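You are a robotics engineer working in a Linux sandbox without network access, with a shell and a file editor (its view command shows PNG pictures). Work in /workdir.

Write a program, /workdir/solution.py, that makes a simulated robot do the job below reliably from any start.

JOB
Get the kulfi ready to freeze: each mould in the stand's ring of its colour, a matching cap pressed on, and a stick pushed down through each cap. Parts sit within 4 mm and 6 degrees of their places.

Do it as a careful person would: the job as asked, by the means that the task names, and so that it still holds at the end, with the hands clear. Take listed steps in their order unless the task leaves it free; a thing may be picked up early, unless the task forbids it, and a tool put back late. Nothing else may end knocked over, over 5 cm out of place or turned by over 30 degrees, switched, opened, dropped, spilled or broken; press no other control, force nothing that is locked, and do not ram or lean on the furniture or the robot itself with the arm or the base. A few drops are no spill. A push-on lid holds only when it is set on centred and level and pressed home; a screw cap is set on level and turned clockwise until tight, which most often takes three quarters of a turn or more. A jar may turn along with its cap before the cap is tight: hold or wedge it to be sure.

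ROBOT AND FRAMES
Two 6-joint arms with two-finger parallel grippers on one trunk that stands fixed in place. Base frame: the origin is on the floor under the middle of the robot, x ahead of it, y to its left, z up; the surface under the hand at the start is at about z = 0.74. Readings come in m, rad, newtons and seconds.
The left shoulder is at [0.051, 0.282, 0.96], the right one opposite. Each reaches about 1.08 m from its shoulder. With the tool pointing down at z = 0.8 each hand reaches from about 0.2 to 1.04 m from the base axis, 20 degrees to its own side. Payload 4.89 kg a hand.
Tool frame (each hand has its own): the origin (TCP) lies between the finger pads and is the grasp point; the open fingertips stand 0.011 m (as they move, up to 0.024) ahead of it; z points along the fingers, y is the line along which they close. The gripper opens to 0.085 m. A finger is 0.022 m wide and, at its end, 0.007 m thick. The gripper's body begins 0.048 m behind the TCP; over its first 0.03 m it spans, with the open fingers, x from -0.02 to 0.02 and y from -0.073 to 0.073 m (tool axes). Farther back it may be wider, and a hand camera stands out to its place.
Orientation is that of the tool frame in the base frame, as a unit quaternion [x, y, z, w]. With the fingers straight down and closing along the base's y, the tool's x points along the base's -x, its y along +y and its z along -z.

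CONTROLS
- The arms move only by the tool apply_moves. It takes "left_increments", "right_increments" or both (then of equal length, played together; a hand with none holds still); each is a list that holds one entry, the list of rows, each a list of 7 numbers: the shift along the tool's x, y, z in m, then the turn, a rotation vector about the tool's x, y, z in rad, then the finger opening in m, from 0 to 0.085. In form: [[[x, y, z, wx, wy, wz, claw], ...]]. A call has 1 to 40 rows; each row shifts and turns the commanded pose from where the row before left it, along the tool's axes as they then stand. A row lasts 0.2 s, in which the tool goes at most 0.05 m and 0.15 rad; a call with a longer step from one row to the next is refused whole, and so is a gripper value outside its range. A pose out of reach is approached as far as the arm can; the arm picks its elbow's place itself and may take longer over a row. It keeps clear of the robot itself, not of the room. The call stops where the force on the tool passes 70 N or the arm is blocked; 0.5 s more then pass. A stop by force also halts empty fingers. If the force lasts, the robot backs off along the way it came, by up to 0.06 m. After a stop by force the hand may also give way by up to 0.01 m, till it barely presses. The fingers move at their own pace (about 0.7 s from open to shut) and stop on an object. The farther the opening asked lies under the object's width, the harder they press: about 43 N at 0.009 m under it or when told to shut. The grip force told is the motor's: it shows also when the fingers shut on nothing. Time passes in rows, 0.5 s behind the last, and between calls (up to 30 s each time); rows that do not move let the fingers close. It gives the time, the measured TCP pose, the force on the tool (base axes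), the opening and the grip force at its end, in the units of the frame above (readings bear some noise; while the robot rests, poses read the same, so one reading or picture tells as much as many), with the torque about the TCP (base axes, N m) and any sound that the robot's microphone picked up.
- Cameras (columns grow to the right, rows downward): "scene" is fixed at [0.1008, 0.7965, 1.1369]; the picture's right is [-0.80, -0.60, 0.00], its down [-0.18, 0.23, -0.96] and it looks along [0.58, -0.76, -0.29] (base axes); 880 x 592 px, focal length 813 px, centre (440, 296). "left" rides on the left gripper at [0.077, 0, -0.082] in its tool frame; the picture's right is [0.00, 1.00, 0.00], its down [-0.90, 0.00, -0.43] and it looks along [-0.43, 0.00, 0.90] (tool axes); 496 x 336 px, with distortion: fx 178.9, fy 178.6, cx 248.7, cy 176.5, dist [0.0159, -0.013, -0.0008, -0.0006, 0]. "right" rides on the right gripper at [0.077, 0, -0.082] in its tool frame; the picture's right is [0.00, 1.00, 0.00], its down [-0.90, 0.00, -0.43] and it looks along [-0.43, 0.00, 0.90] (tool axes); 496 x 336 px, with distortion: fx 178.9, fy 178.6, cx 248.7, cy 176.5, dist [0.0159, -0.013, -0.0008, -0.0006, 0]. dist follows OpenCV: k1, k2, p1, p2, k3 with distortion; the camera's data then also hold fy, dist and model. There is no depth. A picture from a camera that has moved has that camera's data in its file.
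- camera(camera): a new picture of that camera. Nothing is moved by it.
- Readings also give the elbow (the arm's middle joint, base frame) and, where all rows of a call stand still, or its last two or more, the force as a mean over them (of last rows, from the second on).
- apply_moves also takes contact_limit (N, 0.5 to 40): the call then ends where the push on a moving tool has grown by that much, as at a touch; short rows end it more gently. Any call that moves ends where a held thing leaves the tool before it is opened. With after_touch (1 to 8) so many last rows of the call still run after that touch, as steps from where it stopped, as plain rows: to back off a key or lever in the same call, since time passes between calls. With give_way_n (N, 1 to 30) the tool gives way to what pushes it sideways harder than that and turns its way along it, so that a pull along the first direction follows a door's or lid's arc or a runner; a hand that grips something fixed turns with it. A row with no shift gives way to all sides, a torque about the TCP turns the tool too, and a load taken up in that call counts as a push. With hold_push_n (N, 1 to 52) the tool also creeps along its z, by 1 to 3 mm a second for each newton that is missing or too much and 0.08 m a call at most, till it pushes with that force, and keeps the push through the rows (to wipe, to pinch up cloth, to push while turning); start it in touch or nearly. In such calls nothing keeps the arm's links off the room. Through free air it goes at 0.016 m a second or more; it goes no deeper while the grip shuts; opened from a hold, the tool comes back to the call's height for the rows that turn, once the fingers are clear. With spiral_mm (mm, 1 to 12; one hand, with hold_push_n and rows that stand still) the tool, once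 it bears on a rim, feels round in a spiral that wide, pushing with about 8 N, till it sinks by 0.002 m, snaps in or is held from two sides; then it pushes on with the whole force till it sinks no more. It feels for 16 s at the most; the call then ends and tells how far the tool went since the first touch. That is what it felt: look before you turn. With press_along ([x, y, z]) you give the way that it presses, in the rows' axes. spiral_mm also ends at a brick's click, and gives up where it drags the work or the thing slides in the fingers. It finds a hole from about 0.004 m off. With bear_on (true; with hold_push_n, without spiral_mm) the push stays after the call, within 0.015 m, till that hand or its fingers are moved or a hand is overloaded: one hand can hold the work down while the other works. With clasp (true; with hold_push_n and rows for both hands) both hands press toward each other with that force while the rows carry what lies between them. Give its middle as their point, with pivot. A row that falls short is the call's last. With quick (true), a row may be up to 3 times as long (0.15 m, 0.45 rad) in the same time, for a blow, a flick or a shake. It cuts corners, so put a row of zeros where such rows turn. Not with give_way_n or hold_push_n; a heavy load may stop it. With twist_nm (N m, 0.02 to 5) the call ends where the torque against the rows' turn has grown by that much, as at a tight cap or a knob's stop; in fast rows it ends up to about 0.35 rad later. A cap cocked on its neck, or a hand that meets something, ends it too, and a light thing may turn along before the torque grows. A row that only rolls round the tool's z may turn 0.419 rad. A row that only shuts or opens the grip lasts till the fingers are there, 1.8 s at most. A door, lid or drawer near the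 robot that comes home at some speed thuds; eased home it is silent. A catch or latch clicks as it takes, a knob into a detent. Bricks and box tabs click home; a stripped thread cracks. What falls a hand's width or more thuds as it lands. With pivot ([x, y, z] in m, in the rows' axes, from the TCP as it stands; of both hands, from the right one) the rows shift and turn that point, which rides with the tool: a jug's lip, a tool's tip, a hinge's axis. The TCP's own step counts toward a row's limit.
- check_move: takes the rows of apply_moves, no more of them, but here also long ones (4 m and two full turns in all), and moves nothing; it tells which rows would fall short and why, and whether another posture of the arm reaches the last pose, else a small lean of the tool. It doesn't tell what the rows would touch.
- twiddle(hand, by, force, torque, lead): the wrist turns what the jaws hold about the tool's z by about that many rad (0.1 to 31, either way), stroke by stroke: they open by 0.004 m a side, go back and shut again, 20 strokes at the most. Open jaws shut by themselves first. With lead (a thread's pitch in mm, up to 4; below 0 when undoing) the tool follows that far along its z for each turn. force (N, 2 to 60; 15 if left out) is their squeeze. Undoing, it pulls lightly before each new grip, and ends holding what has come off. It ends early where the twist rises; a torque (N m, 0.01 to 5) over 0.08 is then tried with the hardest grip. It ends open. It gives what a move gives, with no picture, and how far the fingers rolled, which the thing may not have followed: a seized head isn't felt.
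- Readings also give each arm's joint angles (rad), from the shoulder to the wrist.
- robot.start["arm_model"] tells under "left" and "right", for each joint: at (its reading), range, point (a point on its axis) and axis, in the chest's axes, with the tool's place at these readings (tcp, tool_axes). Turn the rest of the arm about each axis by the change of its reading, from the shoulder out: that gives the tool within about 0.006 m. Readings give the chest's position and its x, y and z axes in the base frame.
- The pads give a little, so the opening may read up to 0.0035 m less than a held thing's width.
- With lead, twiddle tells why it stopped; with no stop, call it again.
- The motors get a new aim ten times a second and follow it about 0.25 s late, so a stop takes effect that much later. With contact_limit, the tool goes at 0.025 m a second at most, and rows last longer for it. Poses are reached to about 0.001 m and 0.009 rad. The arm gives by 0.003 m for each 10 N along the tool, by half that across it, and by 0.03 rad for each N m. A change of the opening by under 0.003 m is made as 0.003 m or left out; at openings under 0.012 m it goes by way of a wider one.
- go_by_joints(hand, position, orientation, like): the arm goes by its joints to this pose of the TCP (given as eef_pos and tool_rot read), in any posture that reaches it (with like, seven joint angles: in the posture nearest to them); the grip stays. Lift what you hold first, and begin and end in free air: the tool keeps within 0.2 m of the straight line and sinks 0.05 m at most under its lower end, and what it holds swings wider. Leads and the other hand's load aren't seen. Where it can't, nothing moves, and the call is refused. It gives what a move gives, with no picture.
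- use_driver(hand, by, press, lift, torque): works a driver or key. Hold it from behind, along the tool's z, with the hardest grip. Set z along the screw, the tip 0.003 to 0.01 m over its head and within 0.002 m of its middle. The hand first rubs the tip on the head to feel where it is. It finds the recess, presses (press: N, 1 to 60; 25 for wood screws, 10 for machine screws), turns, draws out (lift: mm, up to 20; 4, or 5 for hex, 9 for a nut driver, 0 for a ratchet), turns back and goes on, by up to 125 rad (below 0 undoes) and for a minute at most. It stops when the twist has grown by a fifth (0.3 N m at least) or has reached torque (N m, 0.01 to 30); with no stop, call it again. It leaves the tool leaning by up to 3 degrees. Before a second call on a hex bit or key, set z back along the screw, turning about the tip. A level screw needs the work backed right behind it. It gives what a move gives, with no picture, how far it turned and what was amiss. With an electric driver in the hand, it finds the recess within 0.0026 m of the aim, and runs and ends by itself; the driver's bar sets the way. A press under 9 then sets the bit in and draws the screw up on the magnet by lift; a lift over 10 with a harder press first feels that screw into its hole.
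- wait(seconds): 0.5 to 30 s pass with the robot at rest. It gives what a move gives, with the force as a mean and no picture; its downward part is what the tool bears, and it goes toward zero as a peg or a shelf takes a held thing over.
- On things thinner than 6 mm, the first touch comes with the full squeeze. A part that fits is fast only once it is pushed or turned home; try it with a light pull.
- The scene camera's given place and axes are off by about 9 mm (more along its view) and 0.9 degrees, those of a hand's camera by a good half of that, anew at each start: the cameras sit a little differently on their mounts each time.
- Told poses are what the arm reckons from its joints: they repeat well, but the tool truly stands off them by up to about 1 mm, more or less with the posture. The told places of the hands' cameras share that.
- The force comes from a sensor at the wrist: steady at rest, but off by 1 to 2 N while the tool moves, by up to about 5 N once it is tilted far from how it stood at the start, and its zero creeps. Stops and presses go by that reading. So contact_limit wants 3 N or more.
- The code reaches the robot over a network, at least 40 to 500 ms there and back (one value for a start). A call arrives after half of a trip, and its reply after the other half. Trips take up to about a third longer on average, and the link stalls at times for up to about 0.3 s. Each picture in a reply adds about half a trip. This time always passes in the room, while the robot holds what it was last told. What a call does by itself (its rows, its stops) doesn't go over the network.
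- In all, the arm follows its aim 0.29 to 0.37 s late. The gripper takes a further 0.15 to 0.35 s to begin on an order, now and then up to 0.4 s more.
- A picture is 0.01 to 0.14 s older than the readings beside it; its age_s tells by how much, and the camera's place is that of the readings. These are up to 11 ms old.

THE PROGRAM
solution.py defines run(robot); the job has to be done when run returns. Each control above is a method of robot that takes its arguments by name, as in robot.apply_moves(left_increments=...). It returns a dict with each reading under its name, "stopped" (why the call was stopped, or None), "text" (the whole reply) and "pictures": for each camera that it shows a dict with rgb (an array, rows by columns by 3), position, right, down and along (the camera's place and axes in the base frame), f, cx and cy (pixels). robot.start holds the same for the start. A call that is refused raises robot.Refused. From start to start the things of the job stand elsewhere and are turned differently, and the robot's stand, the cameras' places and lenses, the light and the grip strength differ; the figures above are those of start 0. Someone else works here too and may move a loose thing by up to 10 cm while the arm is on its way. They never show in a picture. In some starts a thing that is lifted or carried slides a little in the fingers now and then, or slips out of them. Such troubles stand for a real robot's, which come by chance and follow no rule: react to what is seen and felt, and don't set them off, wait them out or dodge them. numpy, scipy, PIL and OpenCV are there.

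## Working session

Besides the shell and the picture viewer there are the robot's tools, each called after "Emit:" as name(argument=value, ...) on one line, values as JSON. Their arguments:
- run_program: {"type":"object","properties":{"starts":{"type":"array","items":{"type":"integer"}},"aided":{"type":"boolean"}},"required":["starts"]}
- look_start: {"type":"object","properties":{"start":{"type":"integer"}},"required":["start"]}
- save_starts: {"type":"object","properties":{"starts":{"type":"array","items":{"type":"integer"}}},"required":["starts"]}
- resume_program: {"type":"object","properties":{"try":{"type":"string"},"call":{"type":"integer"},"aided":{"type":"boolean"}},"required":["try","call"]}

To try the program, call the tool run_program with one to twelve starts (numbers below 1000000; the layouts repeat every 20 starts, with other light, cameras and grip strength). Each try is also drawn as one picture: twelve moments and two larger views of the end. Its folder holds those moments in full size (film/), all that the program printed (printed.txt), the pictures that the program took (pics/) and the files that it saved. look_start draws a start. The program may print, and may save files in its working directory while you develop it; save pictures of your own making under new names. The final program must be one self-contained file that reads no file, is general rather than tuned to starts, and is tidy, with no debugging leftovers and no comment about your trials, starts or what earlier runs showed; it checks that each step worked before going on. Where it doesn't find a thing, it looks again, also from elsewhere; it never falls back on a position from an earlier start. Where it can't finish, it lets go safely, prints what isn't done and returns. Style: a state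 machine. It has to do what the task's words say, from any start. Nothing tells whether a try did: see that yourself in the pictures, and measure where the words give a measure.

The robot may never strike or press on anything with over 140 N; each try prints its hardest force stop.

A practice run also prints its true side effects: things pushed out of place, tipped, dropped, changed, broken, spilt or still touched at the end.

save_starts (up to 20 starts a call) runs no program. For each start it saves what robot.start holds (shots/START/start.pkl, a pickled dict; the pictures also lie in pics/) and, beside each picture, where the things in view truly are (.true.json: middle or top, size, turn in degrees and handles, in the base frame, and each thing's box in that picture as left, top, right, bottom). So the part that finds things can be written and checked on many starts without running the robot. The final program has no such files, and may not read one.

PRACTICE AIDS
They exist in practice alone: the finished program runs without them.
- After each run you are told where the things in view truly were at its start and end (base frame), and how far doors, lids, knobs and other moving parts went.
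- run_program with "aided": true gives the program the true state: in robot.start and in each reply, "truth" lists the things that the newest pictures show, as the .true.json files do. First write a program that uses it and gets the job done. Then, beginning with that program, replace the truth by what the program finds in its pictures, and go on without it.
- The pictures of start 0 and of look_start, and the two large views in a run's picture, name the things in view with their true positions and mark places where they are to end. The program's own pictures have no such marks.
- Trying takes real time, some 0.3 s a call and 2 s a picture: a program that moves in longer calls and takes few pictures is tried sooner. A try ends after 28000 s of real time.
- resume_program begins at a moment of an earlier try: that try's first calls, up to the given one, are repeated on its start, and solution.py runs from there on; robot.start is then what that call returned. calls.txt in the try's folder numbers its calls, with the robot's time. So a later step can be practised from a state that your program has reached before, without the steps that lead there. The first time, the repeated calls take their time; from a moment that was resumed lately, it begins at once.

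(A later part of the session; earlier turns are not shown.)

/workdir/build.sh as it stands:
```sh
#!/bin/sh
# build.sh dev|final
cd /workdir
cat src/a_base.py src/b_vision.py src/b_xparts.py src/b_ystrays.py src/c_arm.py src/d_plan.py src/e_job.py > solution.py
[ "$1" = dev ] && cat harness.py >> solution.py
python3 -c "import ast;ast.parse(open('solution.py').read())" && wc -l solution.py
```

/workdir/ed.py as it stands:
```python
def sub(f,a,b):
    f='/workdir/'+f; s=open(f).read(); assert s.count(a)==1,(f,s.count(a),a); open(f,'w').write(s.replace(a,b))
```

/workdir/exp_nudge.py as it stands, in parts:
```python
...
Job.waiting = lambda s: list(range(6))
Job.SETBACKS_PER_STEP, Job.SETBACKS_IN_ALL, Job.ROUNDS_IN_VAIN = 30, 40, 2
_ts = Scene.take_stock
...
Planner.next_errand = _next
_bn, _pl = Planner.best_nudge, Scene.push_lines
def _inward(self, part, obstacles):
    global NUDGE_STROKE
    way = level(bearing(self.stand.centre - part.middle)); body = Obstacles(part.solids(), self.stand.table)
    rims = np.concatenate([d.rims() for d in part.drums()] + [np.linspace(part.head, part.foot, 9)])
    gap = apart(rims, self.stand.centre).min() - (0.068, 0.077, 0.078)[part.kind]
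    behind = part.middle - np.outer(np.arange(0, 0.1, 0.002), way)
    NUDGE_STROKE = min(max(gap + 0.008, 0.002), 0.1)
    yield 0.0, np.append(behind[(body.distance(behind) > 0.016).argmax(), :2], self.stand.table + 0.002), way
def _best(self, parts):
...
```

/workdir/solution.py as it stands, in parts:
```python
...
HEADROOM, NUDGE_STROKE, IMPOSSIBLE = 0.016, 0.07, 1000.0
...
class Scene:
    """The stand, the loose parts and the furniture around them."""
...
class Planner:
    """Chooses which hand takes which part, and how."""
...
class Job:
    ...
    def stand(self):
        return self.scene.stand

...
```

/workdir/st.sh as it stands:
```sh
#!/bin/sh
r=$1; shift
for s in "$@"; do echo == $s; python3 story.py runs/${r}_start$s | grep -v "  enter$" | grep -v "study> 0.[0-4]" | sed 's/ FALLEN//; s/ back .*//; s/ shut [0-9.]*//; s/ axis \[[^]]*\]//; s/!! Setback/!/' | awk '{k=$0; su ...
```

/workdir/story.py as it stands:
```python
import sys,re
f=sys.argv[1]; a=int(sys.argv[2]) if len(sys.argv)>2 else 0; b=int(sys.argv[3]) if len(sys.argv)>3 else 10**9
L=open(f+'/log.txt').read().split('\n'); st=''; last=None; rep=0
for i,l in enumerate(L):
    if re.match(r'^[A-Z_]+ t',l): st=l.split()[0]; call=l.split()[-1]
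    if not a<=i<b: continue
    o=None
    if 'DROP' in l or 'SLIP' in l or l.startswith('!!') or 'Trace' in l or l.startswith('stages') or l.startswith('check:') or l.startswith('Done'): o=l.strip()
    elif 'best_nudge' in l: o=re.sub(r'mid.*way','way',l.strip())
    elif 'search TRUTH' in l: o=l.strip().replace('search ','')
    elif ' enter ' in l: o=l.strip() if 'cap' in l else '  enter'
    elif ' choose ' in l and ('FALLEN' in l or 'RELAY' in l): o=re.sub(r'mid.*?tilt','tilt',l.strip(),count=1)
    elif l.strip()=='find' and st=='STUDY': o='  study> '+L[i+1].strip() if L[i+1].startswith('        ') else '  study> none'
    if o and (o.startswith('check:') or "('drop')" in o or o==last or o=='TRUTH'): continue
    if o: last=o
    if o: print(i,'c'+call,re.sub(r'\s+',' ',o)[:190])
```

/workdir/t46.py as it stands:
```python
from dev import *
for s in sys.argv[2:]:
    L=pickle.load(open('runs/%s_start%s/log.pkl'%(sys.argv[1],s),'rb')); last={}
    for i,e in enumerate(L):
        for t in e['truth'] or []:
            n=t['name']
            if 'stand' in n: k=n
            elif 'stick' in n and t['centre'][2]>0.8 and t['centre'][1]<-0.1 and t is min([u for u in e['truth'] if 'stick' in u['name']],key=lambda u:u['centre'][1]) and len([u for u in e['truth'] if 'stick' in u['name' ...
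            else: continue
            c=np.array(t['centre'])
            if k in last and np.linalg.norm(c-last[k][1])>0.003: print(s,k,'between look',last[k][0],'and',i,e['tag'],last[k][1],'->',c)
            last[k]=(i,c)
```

```bash
cd /workdir; python3 - <<'E'
from ed import sub
sub('exp_nudge.py',"self.stand.table + 0.002), way","self.stand.table + 0.002), way * NUDGE_STROKE")
sub('exp_nudge.py',"_bn, _pl = Planner.best_nudge, Scene.push_lines","_bn, _pl = Planner.best_nudge, Scene.push_lines; NUDGE_STROKE = 0.0")
sub('exp_nudge.py',"Job.SETBACKS_PER_STEP, Job.SETBACKS_IN_ALL, Job.ROUNDS_IN_VAIN = 30, 40, 2","Job.SETBACKS_PER_STEP, Job.SETBACKS_IN_ALL, Job.ROUNDS_IN_VAIN = 24, 40, 1")
sub('exp_nudge.py',"(0.068, 0.077, 0.078)","(0.074, 0.077, 0.079)")
E
./build.sh dev; sed "s/__P__/(0.45,0.2,0.35)/; s/__N__/3/g" exp_nudge.py >> solution.py; python3 -c "import ast; ast.parse(open('solution.py').read())"; ./st.sh 020 96 97 99 100 102 | cut -c1-110 | grep -v "study>" | head -90
```

```text
2070 solution.py
== 96
53 c61 DROP orange cap at [0.603 0.145 0.75 ] bearing 160 132.9
67 c65 enter orange cap mid [0.605 0.145 0.745] tilt 1
70 c77 best_nudge right orange cap way [ 0.94 -0.35 0. ] start [0.561 0.158 0.766]
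71 c77 DROP inward 0.03966
90 c86 enter orange cap mid [0.631 0.131 0.745] tilt 0
93 c100 DROP nudge forced r 0.1026 takeable True
94 c100 best_nudge left orange cap way [-0.17 0.99 0. ] start [0.631 0.088 0.765]
113 c107 enter orange cap mid [0.622 0.19 0.745] tilt 0
135 c130 DROP orange cap at [ 0.671 -0.003 0.75 ] bearing -119 330.3
149 c134 enter orange cap mid [ 0.672 -0.002 0.745] tilt 1
152 c146 best_nudge left orange cap way [0.49 0.87 0. ] start [ 0.647 -0.037 0.766]
153 c146 DROP inward 0.02285
172 c153 enter orange cap mid [0.681 0.014 0.745] tilt 3
175 c165 DROP nudge forced r 0.09769 takeable True
176 c165 best_nudge left orange cap way [-1. -0.04 0. ] start [0.723 0.008 0.765]
195 c172 enter orange cap mid [0.678 0.015 0.745] tilt 2
198 c184 choose right orange cap tilt 2 ring 2 lean 0.3 depth -0.003403 RELAY
223 c201 !('the hand met something on its way to the orange cap')
254 c229 TRUTH orange cap [0.749, -0.06, 0.756] 14;
276 c258 DROP orange cap at [ 0.693 -0.03 0.75 ] bearing -47 641.4
290 c262 enter orange cap mid [ 0.694 -0.033 0.745] tilt 1
293 c275 DROP nudge forced r 0.1269 takeable True
294 c275 best_nudge left orange cap way [0.88 0.48 0. ] start [ 0.655 -0.059 0.765]
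313 c282 enter orange cap mid [ 0.727 -0.015 0.745] tilt 1
332 c305 ALL DROPS DONE
339 c309 stages [0, 0, 0, 0, 0, 0] {(1, 2): 2, (1, 0): 10}
== 97
53 c59 DROP pink cap at [0.785 0.197 0.749] bearing -9 126.9
69 c64 enter pink cap mid [0.786 0.195 0.745] tilt 1 err [-0.0 0.5 -0.8] ttilt 0
72 c76 best_nudge left pink cap way [-0.98 0.18 0. ] start [0.831 0.189 0.766]
73 c76 DROP inward 0.04151
94 c83 enter pink cap mid [0.757 0.21 0.746] tilt 1 err [0.2 0.2 -0.7] ttilt 0
97 c95 DROP nudge forced r 0.1038 takeable True
98 c95 best_nudge left pink cap way [ 0.3 -0.95 0. ] start [0.749 0.253 0.766]
118 c102 enter pink cap mid [0.778 0.146 0.745] tilt 1 err [0.3 0.1 -1.1] ttilt 0
140 c125 DROP pink cap at [0.589 0.13 0.749] bearing -126 297.4
154 c129 enter pink cap mid [0.552 0.051 0.755] tilt 180 err [1.6 0.6 1.5] ttilt 180
157 c142 best_nudge right pink cap way [0.52 0.86 0. ] start [0.53 0.012 0.766]
158 c142 DROP inward 0.1
177 c151 enter pink cap mid [0.602 0.127 0.755] tilt 180
180 c165 DROP nudge forced r 0.1055 takeable True
181 c165 best_nudge right pink cap way [-1. -0. 0.] start [0.641 0.121 0.768]
200 c175 enter pink cap mid [0.538 0.121 0.755] tilt 180
203 c189 choose left pink cap tilt 180 ring 0 lean -2.35 depth 0.006 RELAY
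229 c204 enter pink cap mid [0.481 0.03 0.745] tilt 1 err [0.5 -0.0 -1.1] ttilt 0
251 c227 DROP pink cap at [0.561 0.297 0.749] bearing 139 559
265 c232 enter pink cap mid [0.561 0.299 0.745] tilt 0 err [0.6 0.5 -1.2] ttilt 0
268 c244 best_nudge right pink cap way [ 0.76 -0.65 0. ] start [0.525 0.327 0.766]
269 c244 DROP inward 0.02965
288 c253 enter pink cap mid [0.579 0.284 0.745] tilt 2 err [0.1 0.5 -1.1] ttilt 0
291 c268 DROP nudge forced r 0.09868 takeable True
292 c268 best_nudge right pink cap way [0.17 0.99 0. ] start [0.566 0.241 0.765]
311 c277 enter pink cap mid [0.593 0.34 0.745] tilt 0 err [0.3 0.2 -1.0] ttilt 0
330 c301 ALL DROPS DONE
337 c305 stages [0, 0, 0, 0, 0, 0] {(1, 0): 13}
== 99
45 c51 TRUTH orange cap [0.655, 0.05, 0.754] 11;
63 c78 DROP stick at [0.569 0.185 0.805] bearing -161 166
80 c96 best_nudge right stick way [0.92 0.38 0. ] start [0.544 0.122 0.766]
81 c96 DROP inward 0.05187
103 c118 DROP nudge forced r 0.08846 takeable False
104 c118 best_nudge right stick way [-0.93 0.38 0. ] start [0.616 0.117 0.768]
126 c143 DROP nudge r 0.09917 takeable False
127 c143 best_nudge left stick way [-0.71 -0.7 0. ] start [0.6 0.215 0.766]
149 c162 choose left stick tilt 90 err [0.7 -1.4 -0.9] ttilt 90 ring 0 lean 0.75 depth 0.02
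162 c171 DROP stick at [0.801 0.151 0.805] bearing -34 451.9
179 c191 DROP nudge forced r 0.1196 takeable True
180 c191 best_nudge left stick way [-0.11 -0.99 0. ] start [0.805 0.179 0.767]
202 c211 choose left stick tilt 90 err [-1.2 0.2 -1.1] ttilt 90 ring 0 lean 0.75 depth 0.02
215 c220 DROP stick at [0.575 0.21 0.805] bearing 149 595.2
230 c239 best_nudge right stick way [ 0.8 -0.6 0. ] start [0.573 0.265 0.766]
231 c239 DROP inward 0.04021
253 c265 DROP nudge forced r 0.1072 takeable False
254 c265 best_nudge right stick way [-0.95 -0.31 0. ] start [0.619 0.257 0.766]
276 c292 choose left stick tilt 90 err [-1.9 -4.0 1.9] ttilt 90 ring 0 lean 0.75 depth 0.02
286 c301 ALL DROPS DONE
293 c305 stages [0, 0, 0, 0, 0, 0] {(2, 3): 0, (2, 0): 12}
== 100
45 c50 TRUTH orange cap [0.589, -0.01, 0.756] 15;
63 c77 DROP stick at [0.508 0.048 0.806] bearing -147 174.3
80 c94 best_nudge left stick way [0.88 0.47 0. ] start [0.469 0.077 0.767]
81 c94 DROP inward 0.02777
103 c115 DROP nudge forced r 0.0921 takeable False
104 c115 best_nudge right stick way [-1. -0.08 0. ] start [0.538 0.045 0.767]
126 c138 choose left stick tilt 89 err [-1.2 0.6 2.5] ttilt 90 ring 4 lean 0.75 depth 0.02
140 c148 DROP stick at [0.703 0.094 0.806] bearing -2 399.5
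157 c165 DROP nudge forced r 0.1394 takeable True
158 c165 best_nudge left stick way [ 0.18 -0.98 0. ] start [0.705 0.2 0.767]
180 c185 choose left stick tilt 88 err [0.2 -0.6 1.4] ttilt 90 ring 4 lean 0.75 depth 0.02
```

Emit:
run_program(starts=[96,98,101,103,104,106,107], aided=true)

```text
start 96: the program ran to its end; ended at 794 s after 305 calls; force stops 0; side effects: none; picture: runs/021_start96/film.png
truly, at the start (base frame, m): round kulfi stand middle [0.729, 0.1, 0.79], turned -89.0 degrees; green kulfi mould middle [0.701, 0.41, 0.795], turned -89.0 degrees; kulfi stick middle [0.84, -0.1, 0.81], turned -90.0 degrees; orange kulfi mould middle [0.787, 0.336, 0.795], turned -89.0 degrees; kulfi stick middle [0.84, -0.136, 0.81], turned -90.0 degrees; pink kulfi mould middle [0.703, 0.26, 0.795], turned -89.0 degrees; kulfi stick middle [0.84, -0.172, 0.81], turned -90.0 degrees; green kulfi mould middle [0.702, 0.335, 0.795], turned -89.0 degrees; kulfi stick middle [0.84, -0.208, 0.81], turned -90.0 degrees; orange kulfi mould middle [0.788, 0.261, 0.795], turned -89.0 degrees; kulfi stick middle [0.84, -0.244, 0.81], turned -90.0 degrees; pink kulfi mould middle [0.786, 0.411, 0.795], turned -89.0 degrees; kulfi stick middle [0.84, -0.28, 0.81], turned -90.0 degrees; green kulfi cap middle [0.677, -0.268, 0.758], turned 90.0 degrees; orange kulfi cap middle [0.749, -0.06, 0.756], turned -173.0 degrees; pink kulfi cap middle [0.677, -0.19, 0.758], turned 90.0 degrees
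truly, at the end (base frame, m): round kulfi stand middle [0.729, 0.1, 0.79], turned -89.0 degrees; green kulfi mould middle [0.701, 0.41, 0.795], turned -89.0 degrees; kulfi stick middle [0.839, -0.102, 0.81], turned -90.0 degrees; orange kulfi mould middle [0.787, 0.336, 0.795], turned -89.0 degrees; kulfi stick middle [0.838, -0.138, 0.81], turned -90.0 degrees; pink kulfi mould middle [0.703, 0.26, 0.795], turned -89.0 degrees; kulfi stick middle [0.838, -0.174, 0.81], turned -90.0 degrees; green kulfi mould middle [0.702, 0.335, 0.795], turned -89.0 degrees; kulfi stick middle [0.838, -0.21, 0.81], turned -90.0 degrees; orange kulfi mould middle [0.788, 0.261, 0.795], turned -89.0 degrees; kulfi stick middle [0.838, -0.246, 0.81], turned -90.0 degrees; pink kulfi mould middle [0.519, 0.049, 0.757], turned -176.0 degrees; kulfi stick middle [0.838, -0.282, 0.81], turned -90.0 degrees; green kulfi cap middle [0.675, -0.27, 0.758], turned 90.0 degrees; orange kulfi cap middle [0.749, -0.06, 0.755], turned -174.0 degrees; pink kulfi cap middle [0.676, -0.192, 0.758], turned 90.0 degrees
mould 4 drops

start 98: the program ran to its end; ended at 902 s after 332 calls; force stops 0; side effects: none; picture: runs/021_start98/film.png
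truly, at the start (base frame, m): round kulfi stand middle [0.598, 0.186, 0.79], turned -104.0 degrees; green kulfi mould middle [0.591, 0.51, 0.795], turned -89.0 degrees; kulfi stick middle [0.74, 0.0, 0.81], turned -90.0 degrees; orange kulfi mould middle [0.677, 0.436, 0.795], turned -89.0 degrees; kulfi stick middle [0.74, -0.036, 0.81], turned -90.0 degrees; pink kulfi mould middle [0.593, 0.36, 0.795], turned -89.0 degrees; kulfi stick middle [0.74, -0.072, 0.81], turned -90.0 degrees; green kulfi mould middle [0.592, 0.435, 0.795], turned -89.0 degrees; kulfi stick middle [0.74, -0.108, 0.81], turned -90.0 degrees; orange kulfi mould middle [0.678, 0.361, 0.795], turned -89.0 degrees; kulfi stick middle [0.74, -0.144, 0.81], turned -90.0 degrees; pink kulfi mould middle [0.676, 0.511, 0.795], turned -89.0 degrees; kulfi stick middle [0.74, -0.18, 0.81], turned -90.0 degrees; green kulfi cap middle [0.581, -0.214, 0.757], turned -140.0 degrees; orange kulfi cap middle [0.655, 0.007, 0.758], turned -85.0 degrees; pink kulfi cap middle [0.577, -0.09, 0.758], turned 90.0 degrees
truly, at the end (base frame, m): round kulfi stand middle [0.598, 0.186, 0.79], turned -104.0 degrees; green kulfi mould middle [0.591, 0.51, 0.795], turned -89.0 degrees; kulfi stick middle [0.74, 0.0, 0.81], turned -90.0 degrees; orange kulfi mould middle [0.677, 0.436, 0.795], turned -89.0 degrees; kulfi stick middle [0.74, -0.036, 0.81], turned -90.0 degrees; pink kulfi mould middle [0.593, 0.36, 0.795], turned -89.0 degrees; kulfi stick middle [0.74, -0.072, 0.81], turned -90.0 degrees; green kulfi mould middle [0.592, 0.435, 0.795], turned -89.0 degrees; kulfi stick middle [0.74, -0.108, 0.81], turned -90.0 degrees; orange kulfi mould middle [0.678, 0.361, 0.795], turned -89.0 degrees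; kulfi stick middle [0.74, -0.144, 0.81], turned -90.0 degrees; pink kulfi mould middle [0.388, 0.051, 0.757], turned 175.0 degrees; kulfi stick middle [0.74, -0.18, 0.81], turned -90.0 degrees; green kulfi cap middle [0.581, -0.214, 0.757], turned -140.0 degrees; orange kulfi cap middle [0.655, 0.007, 0.758], turned -85.0 degrees; pink kulfi cap middle [0.577, -0.09, 0.758], turned 90.0 degrees
mould 4 drops

start 101: the program ran to its end; ended at 1398 s after 553 calls; force stops 0; side effects: none; picture: runs/021_start101/film.png
truly, at the start (base frame, m): round kulfi stand middle [0.58, 0.239, 0.79], turned -90.0 degrees; green kulfi mould middle [0.542, 0.56, 0.795], turned -90.0 degrees; kulfi stick middle [0.69, 0.05, 0.81], turned -90.0 degrees; orange kulfi mould middle [0.627, 0.485, 0.795], turned -90.0 degrees; kulfi stick middle [0.69, 0.014, 0.81], turned -90.0 degrees; pink kulfi mould middle [0.542, 0.41, 0.795], turned -90.0 degrees; kulfi stick middle [0.69, -0.022, 0.81], turned -90.0 degrees; green kulfi mould middle [0.542, 0.485, 0.795], turned -90.0 degrees; kulfi stick middle [0.69, -0.058, 0.81], turned -90.0 degrees; orange kulfi mould middle [0.627, 0.41, 0.795], turned -90.0 degrees; kulfi stick middle [0.69, -0.094, 0.81], turned -90.0 degrees; pink kulfi mould middle [0.627, 0.56, 0.795], turned -90.0 degrees; kulfi stick middle [0.69, -0.13, 0.81], turned -90.0 degrees; green kulfi cap middle [0.48, -0.15, 0.755], turned 116.0 degrees; orange kulfi cap middle [0.643, 0.092, 0.755], turned -72.0 degrees; pink kulfi cap middle [0.497, -0.025, 0.758], turned 161.0 degrees
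truly, at the end (base frame, m): round kulfi stand middle [0.58, 0.239, 0.79], turned -89.0 degrees; green kulfi mould middle [0.542, 0.56, 0.795], turned -90.0 degrees; kulfi stick middle [0.687, 0.024, 0.81], turned -84.0 degrees; orange kulfi mould middle [0.627, 0.485, 0.795], turned -90.0 degrees; kulfi stick middle [0.69, -0.012, 0.81], turned -84.0 degrees; pink kulfi mould middle [0.543, 0.41, 0.795], turned -90.0 degrees; kulfi stick middle [0.694, -0.048, 0.81], turned -84.0 degrees; green kulfi mould middle [0.543, 0.485, 0.795], turned -90.0 degrees; kulfi stick middle [0.698, -0.084, 0.81], turned -84.0 degrees; orange kulfi mould middle [0.628, 0.41, 0.795], turned -90.0 degrees; kulfi stick middle [0.702, -0.119, 0.81], turned -84.0 degrees; pink kulfi mould middle [0.371, 0.144, 0.757], turned -147.0 degrees; kulfi stick middle [0.706, -0.155, 0.81], turned -84.0 degrees; green kulfi cap middle [0.491, -0.19, 0.755], turned 97.0 degrees; orange kulfi cap middle [0.641, 0.089, 0.75], turned -74.0 degrees; pink kulfi cap middle [0.503, -0.072, 0.758], turned 167.0 degrees
mould 3 drops

start 103: the program ran to its end; ended at 621 s after 267 calls; force stops 0; side effects: none; picture: runs/021_start103/film.png
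truly, at the start (base frame, m): round kulfi stand middle [0.544, 0.154, 0.79], turned -92.0 degrees; green kulfi mould middle [0.542, 0.51, 0.795], turned -90.0 degrees; kulfi stick middle [0.69, 0.0, 0.81], turned -90.0 degrees; orange kulfi mould middle [0.627, 0.435, 0.795], turned -90.0 degrees; kulfi stick middle [0.69, -0.036, 0.81], turned -90.0 degrees; pink kulfi mould middle [0.542, 0.36, 0.795], turned -90.0 degrees; kulfi stick middle [0.69, -0.072, 0.81], turned -90.0 degrees; green kulfi mould middle [0.542, 0.435, 0.795], turned -90.0 degrees; kulfi stick middle [0.69, -0.108, 0.81], turned -90.0 degrees; orange kulfi mould middle [0.627, 0.36, 0.795], turned -90.0 degrees; kulfi stick middle [0.69, -0.144, 0.81], turned -90.0 degrees; pink kulfi mould middle [0.627, 0.51, 0.795], turned -90.0 degrees; kulfi stick middle [0.69, -0.18, 0.81], turned -90.0 degrees; green kulfi cap middle [0.491, -0.204, 0.755], turned 113.0 degrees; orange kulfi cap middle [0.607, -0.012, 0.758], turned 90.0 degrees; pink kulfi cap middle [0.514, -0.086, 0.758], turned -147.0 degrees
truly, at the end (base frame, m): round kulfi stand middle [0.545, 0.154, 0.79], turned -92.0 degrees; green kulfi mould middle [0.542, 0.51, 0.795], turned -90.0 degrees; kulfi stick middle [0.563, 0.053, 0.743], turned -72.0 degrees; orange kulfi mould middle [0.627, 0.435, 0.795], turned -90.0 degrees; kulfi stick middle [0.69, -0.036, 0.81], turned -90.0 degrees; pink kulfi mould middle [0.542, 0.36, 0.795], turned -90.0 degrees; kulfi stick middle [0.69, -0.072, 0.81], turned -90.0 degrees; green kulfi mould middle [0.542, 0.435, 0.795], turned -90.0 degrees; kulfi stick middle [0.69, -0.108, 0.81], turned -90.0 degrees; orange kulfi mould middle [0.627, 0.36, 0.795], turned -90.0 degrees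; kulfi stick middle [0.69, -0.144, 0.81], turned -90.0 degrees; pink kulfi mould middle [0.627, 0.51, 0.795], turned -90.0 degrees; kulfi stick middle [0.69, -0.18, 0.81], turned -90.0 degrees; green kulfi cap middle [0.491, -0.204, 0.755], turned 113.0 degrees; orange kulfi cap middle [0.607, -0.012, 0.758], turned 90.0 degrees; pink kulfi cap middle [0.514, -0.086, 0.758], turned -147.0 degrees
stick 1 drops

start 104: the program ran to its end; ended at 741 s after 303 calls; force stops 0; side effects: none; picture: runs/021_start104/film.png
truly, at the start (base frame, m): round kulfi stand middle [0.581, 0.185, 0.79], turned -89.0 degrees; green kulfi mould middle [0.536, 0.522, 0.795], turned -89.0 degrees; kulfi stick middle [0.691, -0.005, 0.81], turned -91.0 degrees; orange kulfi mould middle [0.623, 0.449, 0.795], turned -89.0 degrees; kulfi stick middle [0.69, -0.041, 0.81], turned -91.0 degrees; pink kulfi mould middle [0.539, 0.372, 0.795], turned -89.0 degrees; kulfi stick middle [0.69, -0.077, 0.81], turned -91.0 degrees; green kulfi mould middle [0.538, 0.447, 0.795], turned -89.0 degrees; kulfi stick middle [0.689, -0.113, 0.81], turned -91.0 degrees; orange kulfi mould middle [0.624, 0.374, 0.795], turned -89.0 degrees; kulfi stick middle [0.688, -0.148, 0.81], turned -91.0 degrees; pink kulfi mould middle [0.621, 0.524, 0.795], turned -89.0 degrees; kulfi stick middle [0.687, -0.184, 0.81], turned -91.0 degrees; green kulfi cap middle [0.482, -0.211, 0.755], turned 66.0 degrees; orange kulfi cap middle [0.641, 0.005, 0.758], turned -67.0 degrees; pink kulfi cap middle [0.532, -0.114, 0.758], turned 70.0 degrees
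truly, at the end (base frame, m): round kulfi stand middle [0.583, 0.184, 0.79], turned -89.0 degrees; green kulfi mould middle [0.536, 0.522, 0.795], turned -89.0 degrees; kulfi stick middle [0.691, -0.005, 0.81], turned -91.0 degrees; orange kulfi mould middle [0.623, 0.449, 0.795], turned -89.0 degrees; kulfi stick middle [0.69, -0.041, 0.81], turned -91.0 degrees; pink kulfi mould middle [0.539, 0.372, 0.795], turned -89.0 degrees; kulfi stick middle [0.69, -0.077, 0.81], turned -91.0 degrees; green kulfi mould middle [0.538, 0.447, 0.795], turned -89.0 degrees; kulfi stick middle [0.689, -0.113, 0.81], turned -91.0 degrees; orange kulfi mould middle [0.624, 0.374, 0.795], turned -89.0 degrees; kulfi stick middle [0.688, -0.149, 0.81], turned -91.0 degrees; pink kulfi mould middle [0.621, 0.524, 0.795], turned -89.0 degrees; kulfi stick middle [0.687, -0.184, 0.81], turned -91.0 degrees; green kulfi cap middle [0.482, -0.211, 0.755], turned 66.0 degrees; orange kulfi cap middle [0.641, 0.005, 0.758], turned -67.0 degrees; pink kulfi cap middle [0.381, 0.051, 0.75], turned -102.0 degrees
cap 4 drops

start 106: the program ran to its end; ended at 844 s after 345 calls; force stops 0; side effects: none; picture: runs/021_start106/film.png
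truly, at the start (base frame, m): round kulfi stand middle [0.545, 0.139, 0.79], turned -99.0 degrees; green kulfi mould middle [0.553, 0.469, 0.795], turned -92.0 degrees; kulfi stick middle [0.69, -0.05, 0.81], turned -90.0 degrees; orange kulfi mould middle [0.635, 0.39, 0.795], turned -92.0 degrees; kulfi stick middle [0.69, -0.086, 0.81], turned -90.0 degrees; pink kulfi mould middle [0.547, 0.319, 0.795], turned -92.0 degrees; kulfi stick middle [0.69, -0.122, 0.81], turned -90.0 degrees; green kulfi mould middle [0.55, 0.394, 0.795], turned -92.0 degrees; kulfi stick middle [0.69, -0.158, 0.81], turned -90.0 degrees; orange kulfi mould middle [0.632, 0.315, 0.795], turned -92.0 degrees; kulfi stick middle [0.69, -0.194, 0.81], turned -90.0 degrees; pink kulfi mould middle [0.638, 0.465, 0.795], turned -92.0 degrees; kulfi stick middle [0.69, -0.23, 0.81], turned -90.0 degrees; green kulfi cap middle [0.504, -0.234, 0.758], turned -145.0 degrees; orange kulfi cap middle [0.608, -0.016, 0.757], turned -99.0 degrees; pink kulfi cap middle [0.527, -0.14, 0.758], turned 90.0 degrees
truly, at the end (base frame, m): round kulfi stand middle [0.545, 0.139, 0.79], turned -99.0 degrees; green kulfi mould middle [0.553, 0.469, 0.795], turned -92.0 degrees; kulfi stick middle [0.69, -0.05, 0.81], turned -90.0 degrees; orange kulfi mould middle [0.635, 0.39, 0.795], turned -92.0 degrees; kulfi stick middle [0.69, -0.086, 0.81], turned -90.0 degrees; pink kulfi mould middle [0.547, 0.319, 0.795], turned -92.0 degrees; kulfi stick middle [0.69, -0.122, 0.81], turned -90.0 degrees; green kulfi mould middle [0.55, 0.394, 0.795], turned -92.0 degrees; kulfi stick middle [0.69, -0.158, 0.81], turned -90.0 degrees; orange kulfi mould middle [0.632, 0.315, 0.795], turned -92.0 degrees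; kulfi stick middle [0.69, -0.194, 0.81], turned -90.0 degrees; pink kulfi mould middle [0.638, 0.465, 0.795], turned -92.0 degrees; kulfi stick middle [0.69, -0.23, 0.81], turned -90.0 degrees; green kulfi cap middle [0.381, 0.049, 0.75], turned -13.0 degrees; orange kulfi cap middle [0.608, -0.016, 0.757], turned -99.0 degrees; pink kulfi cap middle [0.527, -0.14, 0.758], turned 90.0 degrees
cap 4 drops

start 107: the program ran to its end; ended at 982 s after 373 calls; force stops 0; side effects: none; picture: runs/021_start107/film.png
truly, at the start (base frame, m): round kulfi stand middle [0.549, 0.223, 0.79], turned -99.0 degrees; green kulfi mould middle [0.542, 0.56, 0.795], turned -90.0 degrees; kulfi stick middle [0.677, 0.056, 0.81], turned -89.0 degrees; orange kulfi mould middle [0.627, 0.485, 0.795], turned -90.0 degrees; kulfi stick middle [0.677, 0.02, 0.81], turned -89.0 degrees; pink kulfi mould middle [0.542, 0.41, 0.795], turned -90.0 degrees; kulfi stick middle [0.678, -0.016, 0.81], turned -89.0 degrees; green kulfi mould middle [0.542, 0.485, 0.795], turned -90.0 degrees; kulfi stick middle [0.678, -0.052, 0.81], turned -89.0 degrees; orange kulfi mould middle [0.627, 0.41, 0.795], turned -90.0 degrees; kulfi stick middle [0.679, -0.088, 0.81], turned -89.0 degrees; pink kulfi mould middle [0.627, 0.56, 0.795], turned -90.0 degrees; kulfi stick middle [0.679, -0.124, 0.81], turned -89.0 degrees; green kulfi cap middle [0.498, -0.116, 0.758], turned -60.0 degrees; orange kulfi cap middle [0.63, 0.045, 0.758], turned 73.0 degrees; pink kulfi cap middle [0.515, -0.036, 0.758], turned 91.0 degrees
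truly, at the end (base frame, m): round kulfi stand middle [0.55, 0.223, 0.79], turned -100.0 degrees; green kulfi mould middle [0.542, 0.56, 0.795], turned -90.0 degrees; kulfi stick middle [0.687, 0.023, 0.811], turned -94.0 degrees; orange kulfi mould middle [0.628, 0.485, 0.795], turned -90.0 degrees; kulfi stick middle [0.685, -0.011, 0.81], turned -94.0 degrees; pink kulfi mould middle [0.543, 0.41, 0.795], turned -90.0 degrees; kulfi stick middle [0.682, -0.046, 0.81], turned -94.0 degrees; green kulfi mould middle [0.543, 0.485, 0.795], turned -90.0 degrees; kulfi stick middle [0.678, -0.084, 0.811], turned -94.0 degrees; orange kulfi mould middle [0.628, 0.41, 0.795], turned -90.0 degrees; kulfi stick middle [0.676, -0.118, 0.81], turned -94.0 degrees; pink kulfi mould middle [0.385, -0.05, 0.757], turned 29.0 degrees; kulfi stick middle [0.674, -0.154, 0.81], turned -94.0 degrees; green kulfi cap middle [0.494, -0.13, 0.758], turned -66.0 degrees; orange kulfi cap middle [0.639, 0.018, 0.758], turned 68.0 degrees; pink kulfi cap middle [0.518, -0.052, 0.758], turned 86.0 degrees
mould 4 drops
```

```bash
cd /workdir; ./st.sh 021 101 103 107 | cut -c1-260 | head -150
```

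```text
== 101
51 c60 DROP pink mould at [0.681 0.332 0.795] bearing 52 128.8
60 c65  study> 1.14 pink mould mid [0.695 0.319 0.757] tilt 79 err [-2.1 0.3 0.2] ttilt 78
66 c77 best_nudge left pink mould way [-0.028 -0.019 0. ] start [0.727 0.347 0.767]
67 c77 DROP inward 0.03378
81 c83  study> 0.91 pink mould mid [0.682 0.304 0.756] tilt 78 err [-1.5 0.1 -0.9] ttilt 78
86 c96 DROP nudge forced r 0.1205 takeable True
87 c96 best_nudge left pink mould way [-0.028 0.029 0. ] start [0.697 0.262 0.767]
93 c96 !('the hand met something while it pushed the pink mould')
128 c125 TRUTH pink mould [0.68, 0.317, 0.757] 78; green cap [0.48, -0.15, 0.755] 12; orange cap [0.643, 0.092, 0.755] 14;
137 c144  study> 0.79 pink mould mid [0.678 0.316 0.756] tilt 78 err [-1.7 -0.6 -1.2] ttilt 78
142 c156 choose left pink mould tilt 78 err [-1.7 -0.6 -1.2] ttilt 78 ring 0 lean -1.57 depth 0.05 RELAY
150 c156 SLIP from [0.6909 0.3224 0.7718] at [0.691 0.3234 0.8279] to [0.6909 0.3224 0.8518] None 370.4
152 c156 !('the part slipped out of the left hand')
188 c187 TRUTH pink mould [0.693, 0.334, 0.757] 78; green cap [0.48, -0.15, 0.755] 12; orange cap [0.643, 0.092, 0.755] 14;
197 c207  study> 0.97 pink mould mid [0.692 0.334 0.758] tilt 77 err [-0.8 -0.1 0.5] ttilt 78
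203 c219 choose left pink mould tilt 77 err [-0.8 -0.1 0.5] ttilt 78 ring 0 lean -1.57 depth 0.05 RELAY
223 c233  study> 1.33 pink mould mid [0.377 0.153 0.757] tilt 77 err [-1.1 2.0 0.5] ttilt 78
228 c245 choose right pink mould tilt 77 err [-1.1 2.0 0.5] ttilt 78 ring 3 lean 0.85 depth 0.008
241 c255 DROP pink mould at [0.69 0.216 0.795] bearing 1 616
250 c260  study> 0.95 pink mould mid [0.676 0.227 0.757] tilt 78 err [-1.5 1.0 -0.3] ttilt 78
256 c275 best_nudge left pink mould way [-0.008 0.001 0. ] start [0.715 0.216 0.766]
257 c275 DROP nudge forced r 0.09793 takeable False
258 c275 best_nudge left pink mould way [0.027 0.065 0. ] start [0.655 0.169 0.767]
272 c281  study> 1.00 pink mould mid [0.704 0.252 0.757] tilt 78 err [-0.9 1.0 -0.4] ttilt 78
279 c294 DROP nudge r 0.1252 takeable False
280 c294 best_nudge left pink mould way [-0.004 0.04 0. ] start [0.704 0.189 0.767]
294 c301  study> 1.09 pink mould mid [0.711 0.264 0.757] tilt 77 err [-0.4 0.5 -0.3] ttilt 78
300 c313 DROP nudge r 0.1333 takeable False
301 c313 best_nudge left pink mould way [-0.008 0.039 0. ] start [0.717 0.2 0.766]
315 c320  study> 1.12 pink mould mid [0.708 0.284 0.757] tilt 78 err [-0.3 0.7 -0.0] ttilt 78
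321 c332 DROP nudge r 0.1356 takeable False
322 c332 best_nudge left pink mould way [0.002 0.04 0. ] start [0.701 0.238 0.767]
336 c338  study> 1.23 pink mould mid [0.717 0.31 0.757] tilt 77 err [-1.1 0.8 -0.1] ttilt 78
341 c351 choose left pink mould tilt 77 err [-1.1 0.8 -0.1] ttilt 78 ring 0 lean 1.15 depth 0.008 RELAY
361 c364  study> 1.26 pink mould mid [0.382 0.152 0.757] tilt 78 err [-0.3 -0.0 -0.4] ttilt 78
366 c377 choose left pink mould tilt 78 err [-0.3 -0.0 -0.4] ttilt 78 ring 0 lean 0.4 depth 0.008
379 c385 DROP pink mould at [0.536 0.133 0.795] bearing -125 973.4
388 c390  study> 0.71 pink mould mid [0.586 0.162 0.76 ] tilt 73 err [-1.0 2.9 0.3] ttilt 74
393 c402 best_nudge left pink mould way [-0. 0.002 0. ] start [0.591 0.087 0.766]
394 c402 DROP nudge forced r 0.07776 takeable True
395 c402 best_nudge right pink mould way [-0.069 -0.011 0. ] start [0.623 0.123 0.767]
409 c412  study> 0.54 pink mould mid [0.563 0.171 0.76 ] tilt 74 err [0.1 2.0 0.1] ttilt 74
414 c428 DROP nudge r 0.06998 takeable False
415 c428 best_nudge right pink mould way [-0.068 -0.015 0. ] start [0.588 0.138 0.765]
429 c438  study> 0.50 pink mould mid [0.552 0.177 0.761] tilt 74 err [-0.2 2.1 0.1] ttilt 74
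434 c452 DROP nudge r 0.0679 takeable False
435 c452 best_nudge right pink mould way [ 0.042 -0.056 0. ] start [0.494 0.18 0.766]
449 c460  study> 0.61 pink mould mid [0.573 0.166 0.761] tilt 74 err [-0.2 2.0 0.9] ttilt 74
454 c474 choose right pink mould tilt 74 err [-0.2 2.0 0.9] ttilt 74 ring 0 lean 2 depth 0.05 RELAY
465 c485 SLIP from [0.38 0.1456 0.9463] at [0.3798 0.1448 0.8219] to [0.38 0.1456 0.7741] thud 1252
467 c485 !('the part slipped out of the right hand')
512 c518 TRUTH pink mould [0.371, 0.144, 0.757] 78; green cap [0.491, -0.19, 0.755] 12;
520 c537  study> 1.35 pink mould mid [0.37 0.146 0.757] tilt 78 err [-1.1 1.8 -0.3] ttilt 78
528 c551 stages [0, 0, 0, 0, 0, 0] {(0, 0): 25, None: 1, (0, 3): 0}
== 103
45 c51 TRUTH green cap [0.491, -0.204, 0.755] 13;
63 c78 DROP stick at [0.611 0.063 0.806] bearing -72 165.9
72 c83  study> 0.96 stick mid [0.565 0.054 0.744] tilt 89 err [1.5 0.7 0.7] ttilt 90
81 c95 DROP nudge forced r 0.1036 takeable True
115 c116 TRUTH stick [0.563, 0.053, 0.743] 90; green cap [0.491, -0.204, 0.755] 13;
124 c133  study> 0.96 stick mid [0.572 0.056 0.746] tilt 92 err [9.1 3.0 2.6] ttilt 90
132 c146 choose left stick tilt 88 err [9.1 3.0 2.6] ttilt 90 ring 5 lean 0.75 depth 0.02
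139 c146 !('the fingers did not close on the stick')
185 c190  study> 0.96 stick mid [0.572 0.056 0.745] tilt 92 err [9.1 3.4 2.5] ttilt 90
194 c202 choose right stick tilt 88 err [9.1 3.4 2.5] ttilt 90 ring 0 lean -0.75 depth 0.02 RELAY
201 c202 !('the fingers did not close on the stick')
247 c251  study> 0.96 stick mid [0.572 0.056 0.746] tilt 88 err [9.2 3.4 2.5] ttilt 90
256 c265 DROP nudge r 0.1013 takeable False
261 c265 stages [0, 0, 0, 0, 0, 0] {(2, 0): 2, (2, 5): 1}
== 107
51 c61 DROP pink mould at [0.432 0.254 0.795] bearing 176 132.6
60 c65  study> 1.16 pink mould mid [0.442 0.283 0.757] tilt 78 err [-0.2 -1.1 0.5] ttilt 78
65 c78 best_nudge right pink mould way [ 0.009 -0.005 0. ] start [0.396 0.3 0.766]
66 c78 DROP nudge forced r 0.1224 takeable True
67 c78 best_nudge right pink mould way [-0.036 -0.06 0. ] start [0.462 0.322 0.768]
81 c87  study> 1.22 pink mould mid [0.406 0.246 0.757] tilt 79 err [-0.8 -0.8 -0.4] ttilt 78
86 c101 choose right pink mould tilt 79 err [-0.8 -0.8 -0.4] ttilt 78 ring 0 lean -1.57 depth 0.05 RELAY
106 c117  study> 1.27 pink mould mid [ 0.38 -0.044 0.757] tilt 78 err [0.1 -1.5 0.4] ttilt 78
111 c129 choose left pink mould tilt 78 err [0.1 -1.5 0.4] ttilt 78 ring 0 lean 0.4 depth 0.008
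124 c139 DROP pink mould at [0.669 0.279 0.795] bearing 13 360.7
133 c144  study> 0.90 pink mould mid [0.648 0.254 0.757] tilt 78 err [-0.3 -0.5 -0.2] ttilt 78
139 c156 best_nudge left pink mould way [-0.005 -0.002 0. ] start [0.69 0.263 0.766]
140 c156 DROP nudge forced r 0.1028 takeable False
141 c156 best_nudge left pink mould way [ 0.042 -0.056 0. ] start [0.624 0.291 0.768]
145 c156 !('the hand met something while it pushed the pink mould')
179 c182 TRUTH pink mould [0.648, 0.255, 0.757] 78;
188 c199  study> 0.78 pink mould mid [0.647 0.253 0.756] tilt 78 err [-0.8 -1.7 -0.5] ttilt 78
194 c211 DROP nudge r 0.1023 takeable False
195 c211 best_nudge left pink mould way [ 0.042 -0.056 0. ] start [0.635 0.317 0.768]
199 c211 !('the hand met something while it pushed the pink mould')
242 c254  study> 0.77 pink mould mid [0.647 0.254 0.757] tilt 78 err [-1.1 -1.2 -0.5] ttilt 78
248 c267 DROP nudge r 0.102 takeable False
249 c267 best_nudge left pink mould way [ 0.069 -0.01 0. ] start [0.625 0.298 0.768]
263 c274  study> 0.96 pink mould mid [0.661 0.237 0.757] tilt 78 err [-1.8 -1.2 -0.5] ttilt 78
269 c286 choose left pink mould tilt 78 err [-1.8 -1.2 -0.5] ttilt 78 ring 0 lean -2 depth 0.05 RELAY
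289 c299  study> 1.28 pink mould mid [ 0.379 -0.058 0.757] tilt 78 err [-0.6 -0.0 -0.4] ttilt 78
294 c311 choose left pink mould tilt 78 err [-0.6 -0.0 -0.4] ttilt 78 ring 3 lean 0.85 depth 0.008
307 c320 DROP pink mould at [0.44 0.198 0.795] bearing -153 840.9
321 c338 best_nudge right pink mould way [0. 0.002 0. ] start [0.527 0.096 0.766]
322 c338 DROP nudge forced r 0.05725 takeable True
323 c338 best_nudge left pink mould way [ 0.064 -0.029 0. ] start [0.501 0.146 0.765]
337 c345  study> 0.65 pink mould mid [0.571 0.161 0.762] tilt 84 err [-0.7 0.2 1.5] ttilt 83
343 c357 choose left pink mould tilt 84 err [-0.7 0.2 1.5] ttilt 83 ring 3 lean 0.85 depth 0.008
353 c366 ALL DROPS DONE
360 c371 stages [0, 0, 0, 0, 0, 0] {(0, 3): 0, (0, 0): 12, None: 2}
```

```bash
cd /workdir; python3 t46.py 021 101 107 | cut -c1-220 | head -60; wc -l src/*.py
```

```text
101 laststick between look 148 and 149 locate [ 0.69 -0.13  0.81] -> [ 0.706 -0.155  0.81 ]
    78 src/a_base.py
   258 src/b_vision.py
   363 src/b_xparts.py
   196 src/b_ystrays.py
   182 src/c_arm.py
   337 src/d_plan.py
   567 src/e_job.py
  1981 total
```

```bash
cd /workdir; cat t46.py; ls runs/021* | head -30; ls runs/021/*101* | head
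```

```text
from dev import *
for s in sys.argv[2:]:
    L=pickle.load(open('runs/%s_start%s/log.pkl'%(sys.argv[1],s),'rb')); last={}
    for i,e in enumerate(L):
        for t in e['truth'] or []:
            n=t['name']
            if 'stand' in n: k=n
            elif 'stick' in n and t['centre'][2]>0.8 and t['centre'][1]<-0.1 and t is min([u for u in e['truth'] if 'stick' in u['name']],key=lambda u:u['centre'][1]) and len([u for u in e['truth'] if 'stick' in u['name']])==6: k='laststick'
            else: continue
            c=np.array(t['centre'])
            if k in last and np.linalg.norm(c-last[k][1])>0.003: print(s,k,'between look',last[k][0],'and',i,e['tag'],last[k][1],'->',c)
            last[k]=(i,c)
runs/021_start101:
calls.txt
film
film.png
log.pkl
log.txt
pics
printed.txt
solution.py

runs/021_start103:
calls.txt
film
film.png
log.pkl
log.txt
pics
printed.txt
solution.py

runs/021_start104:
calls.txt
film
film.png
log.pkl
log.txt
pics
printed.txt
solution.py
ls: cannot access 'runs/021/*101*': No such file or directory
```

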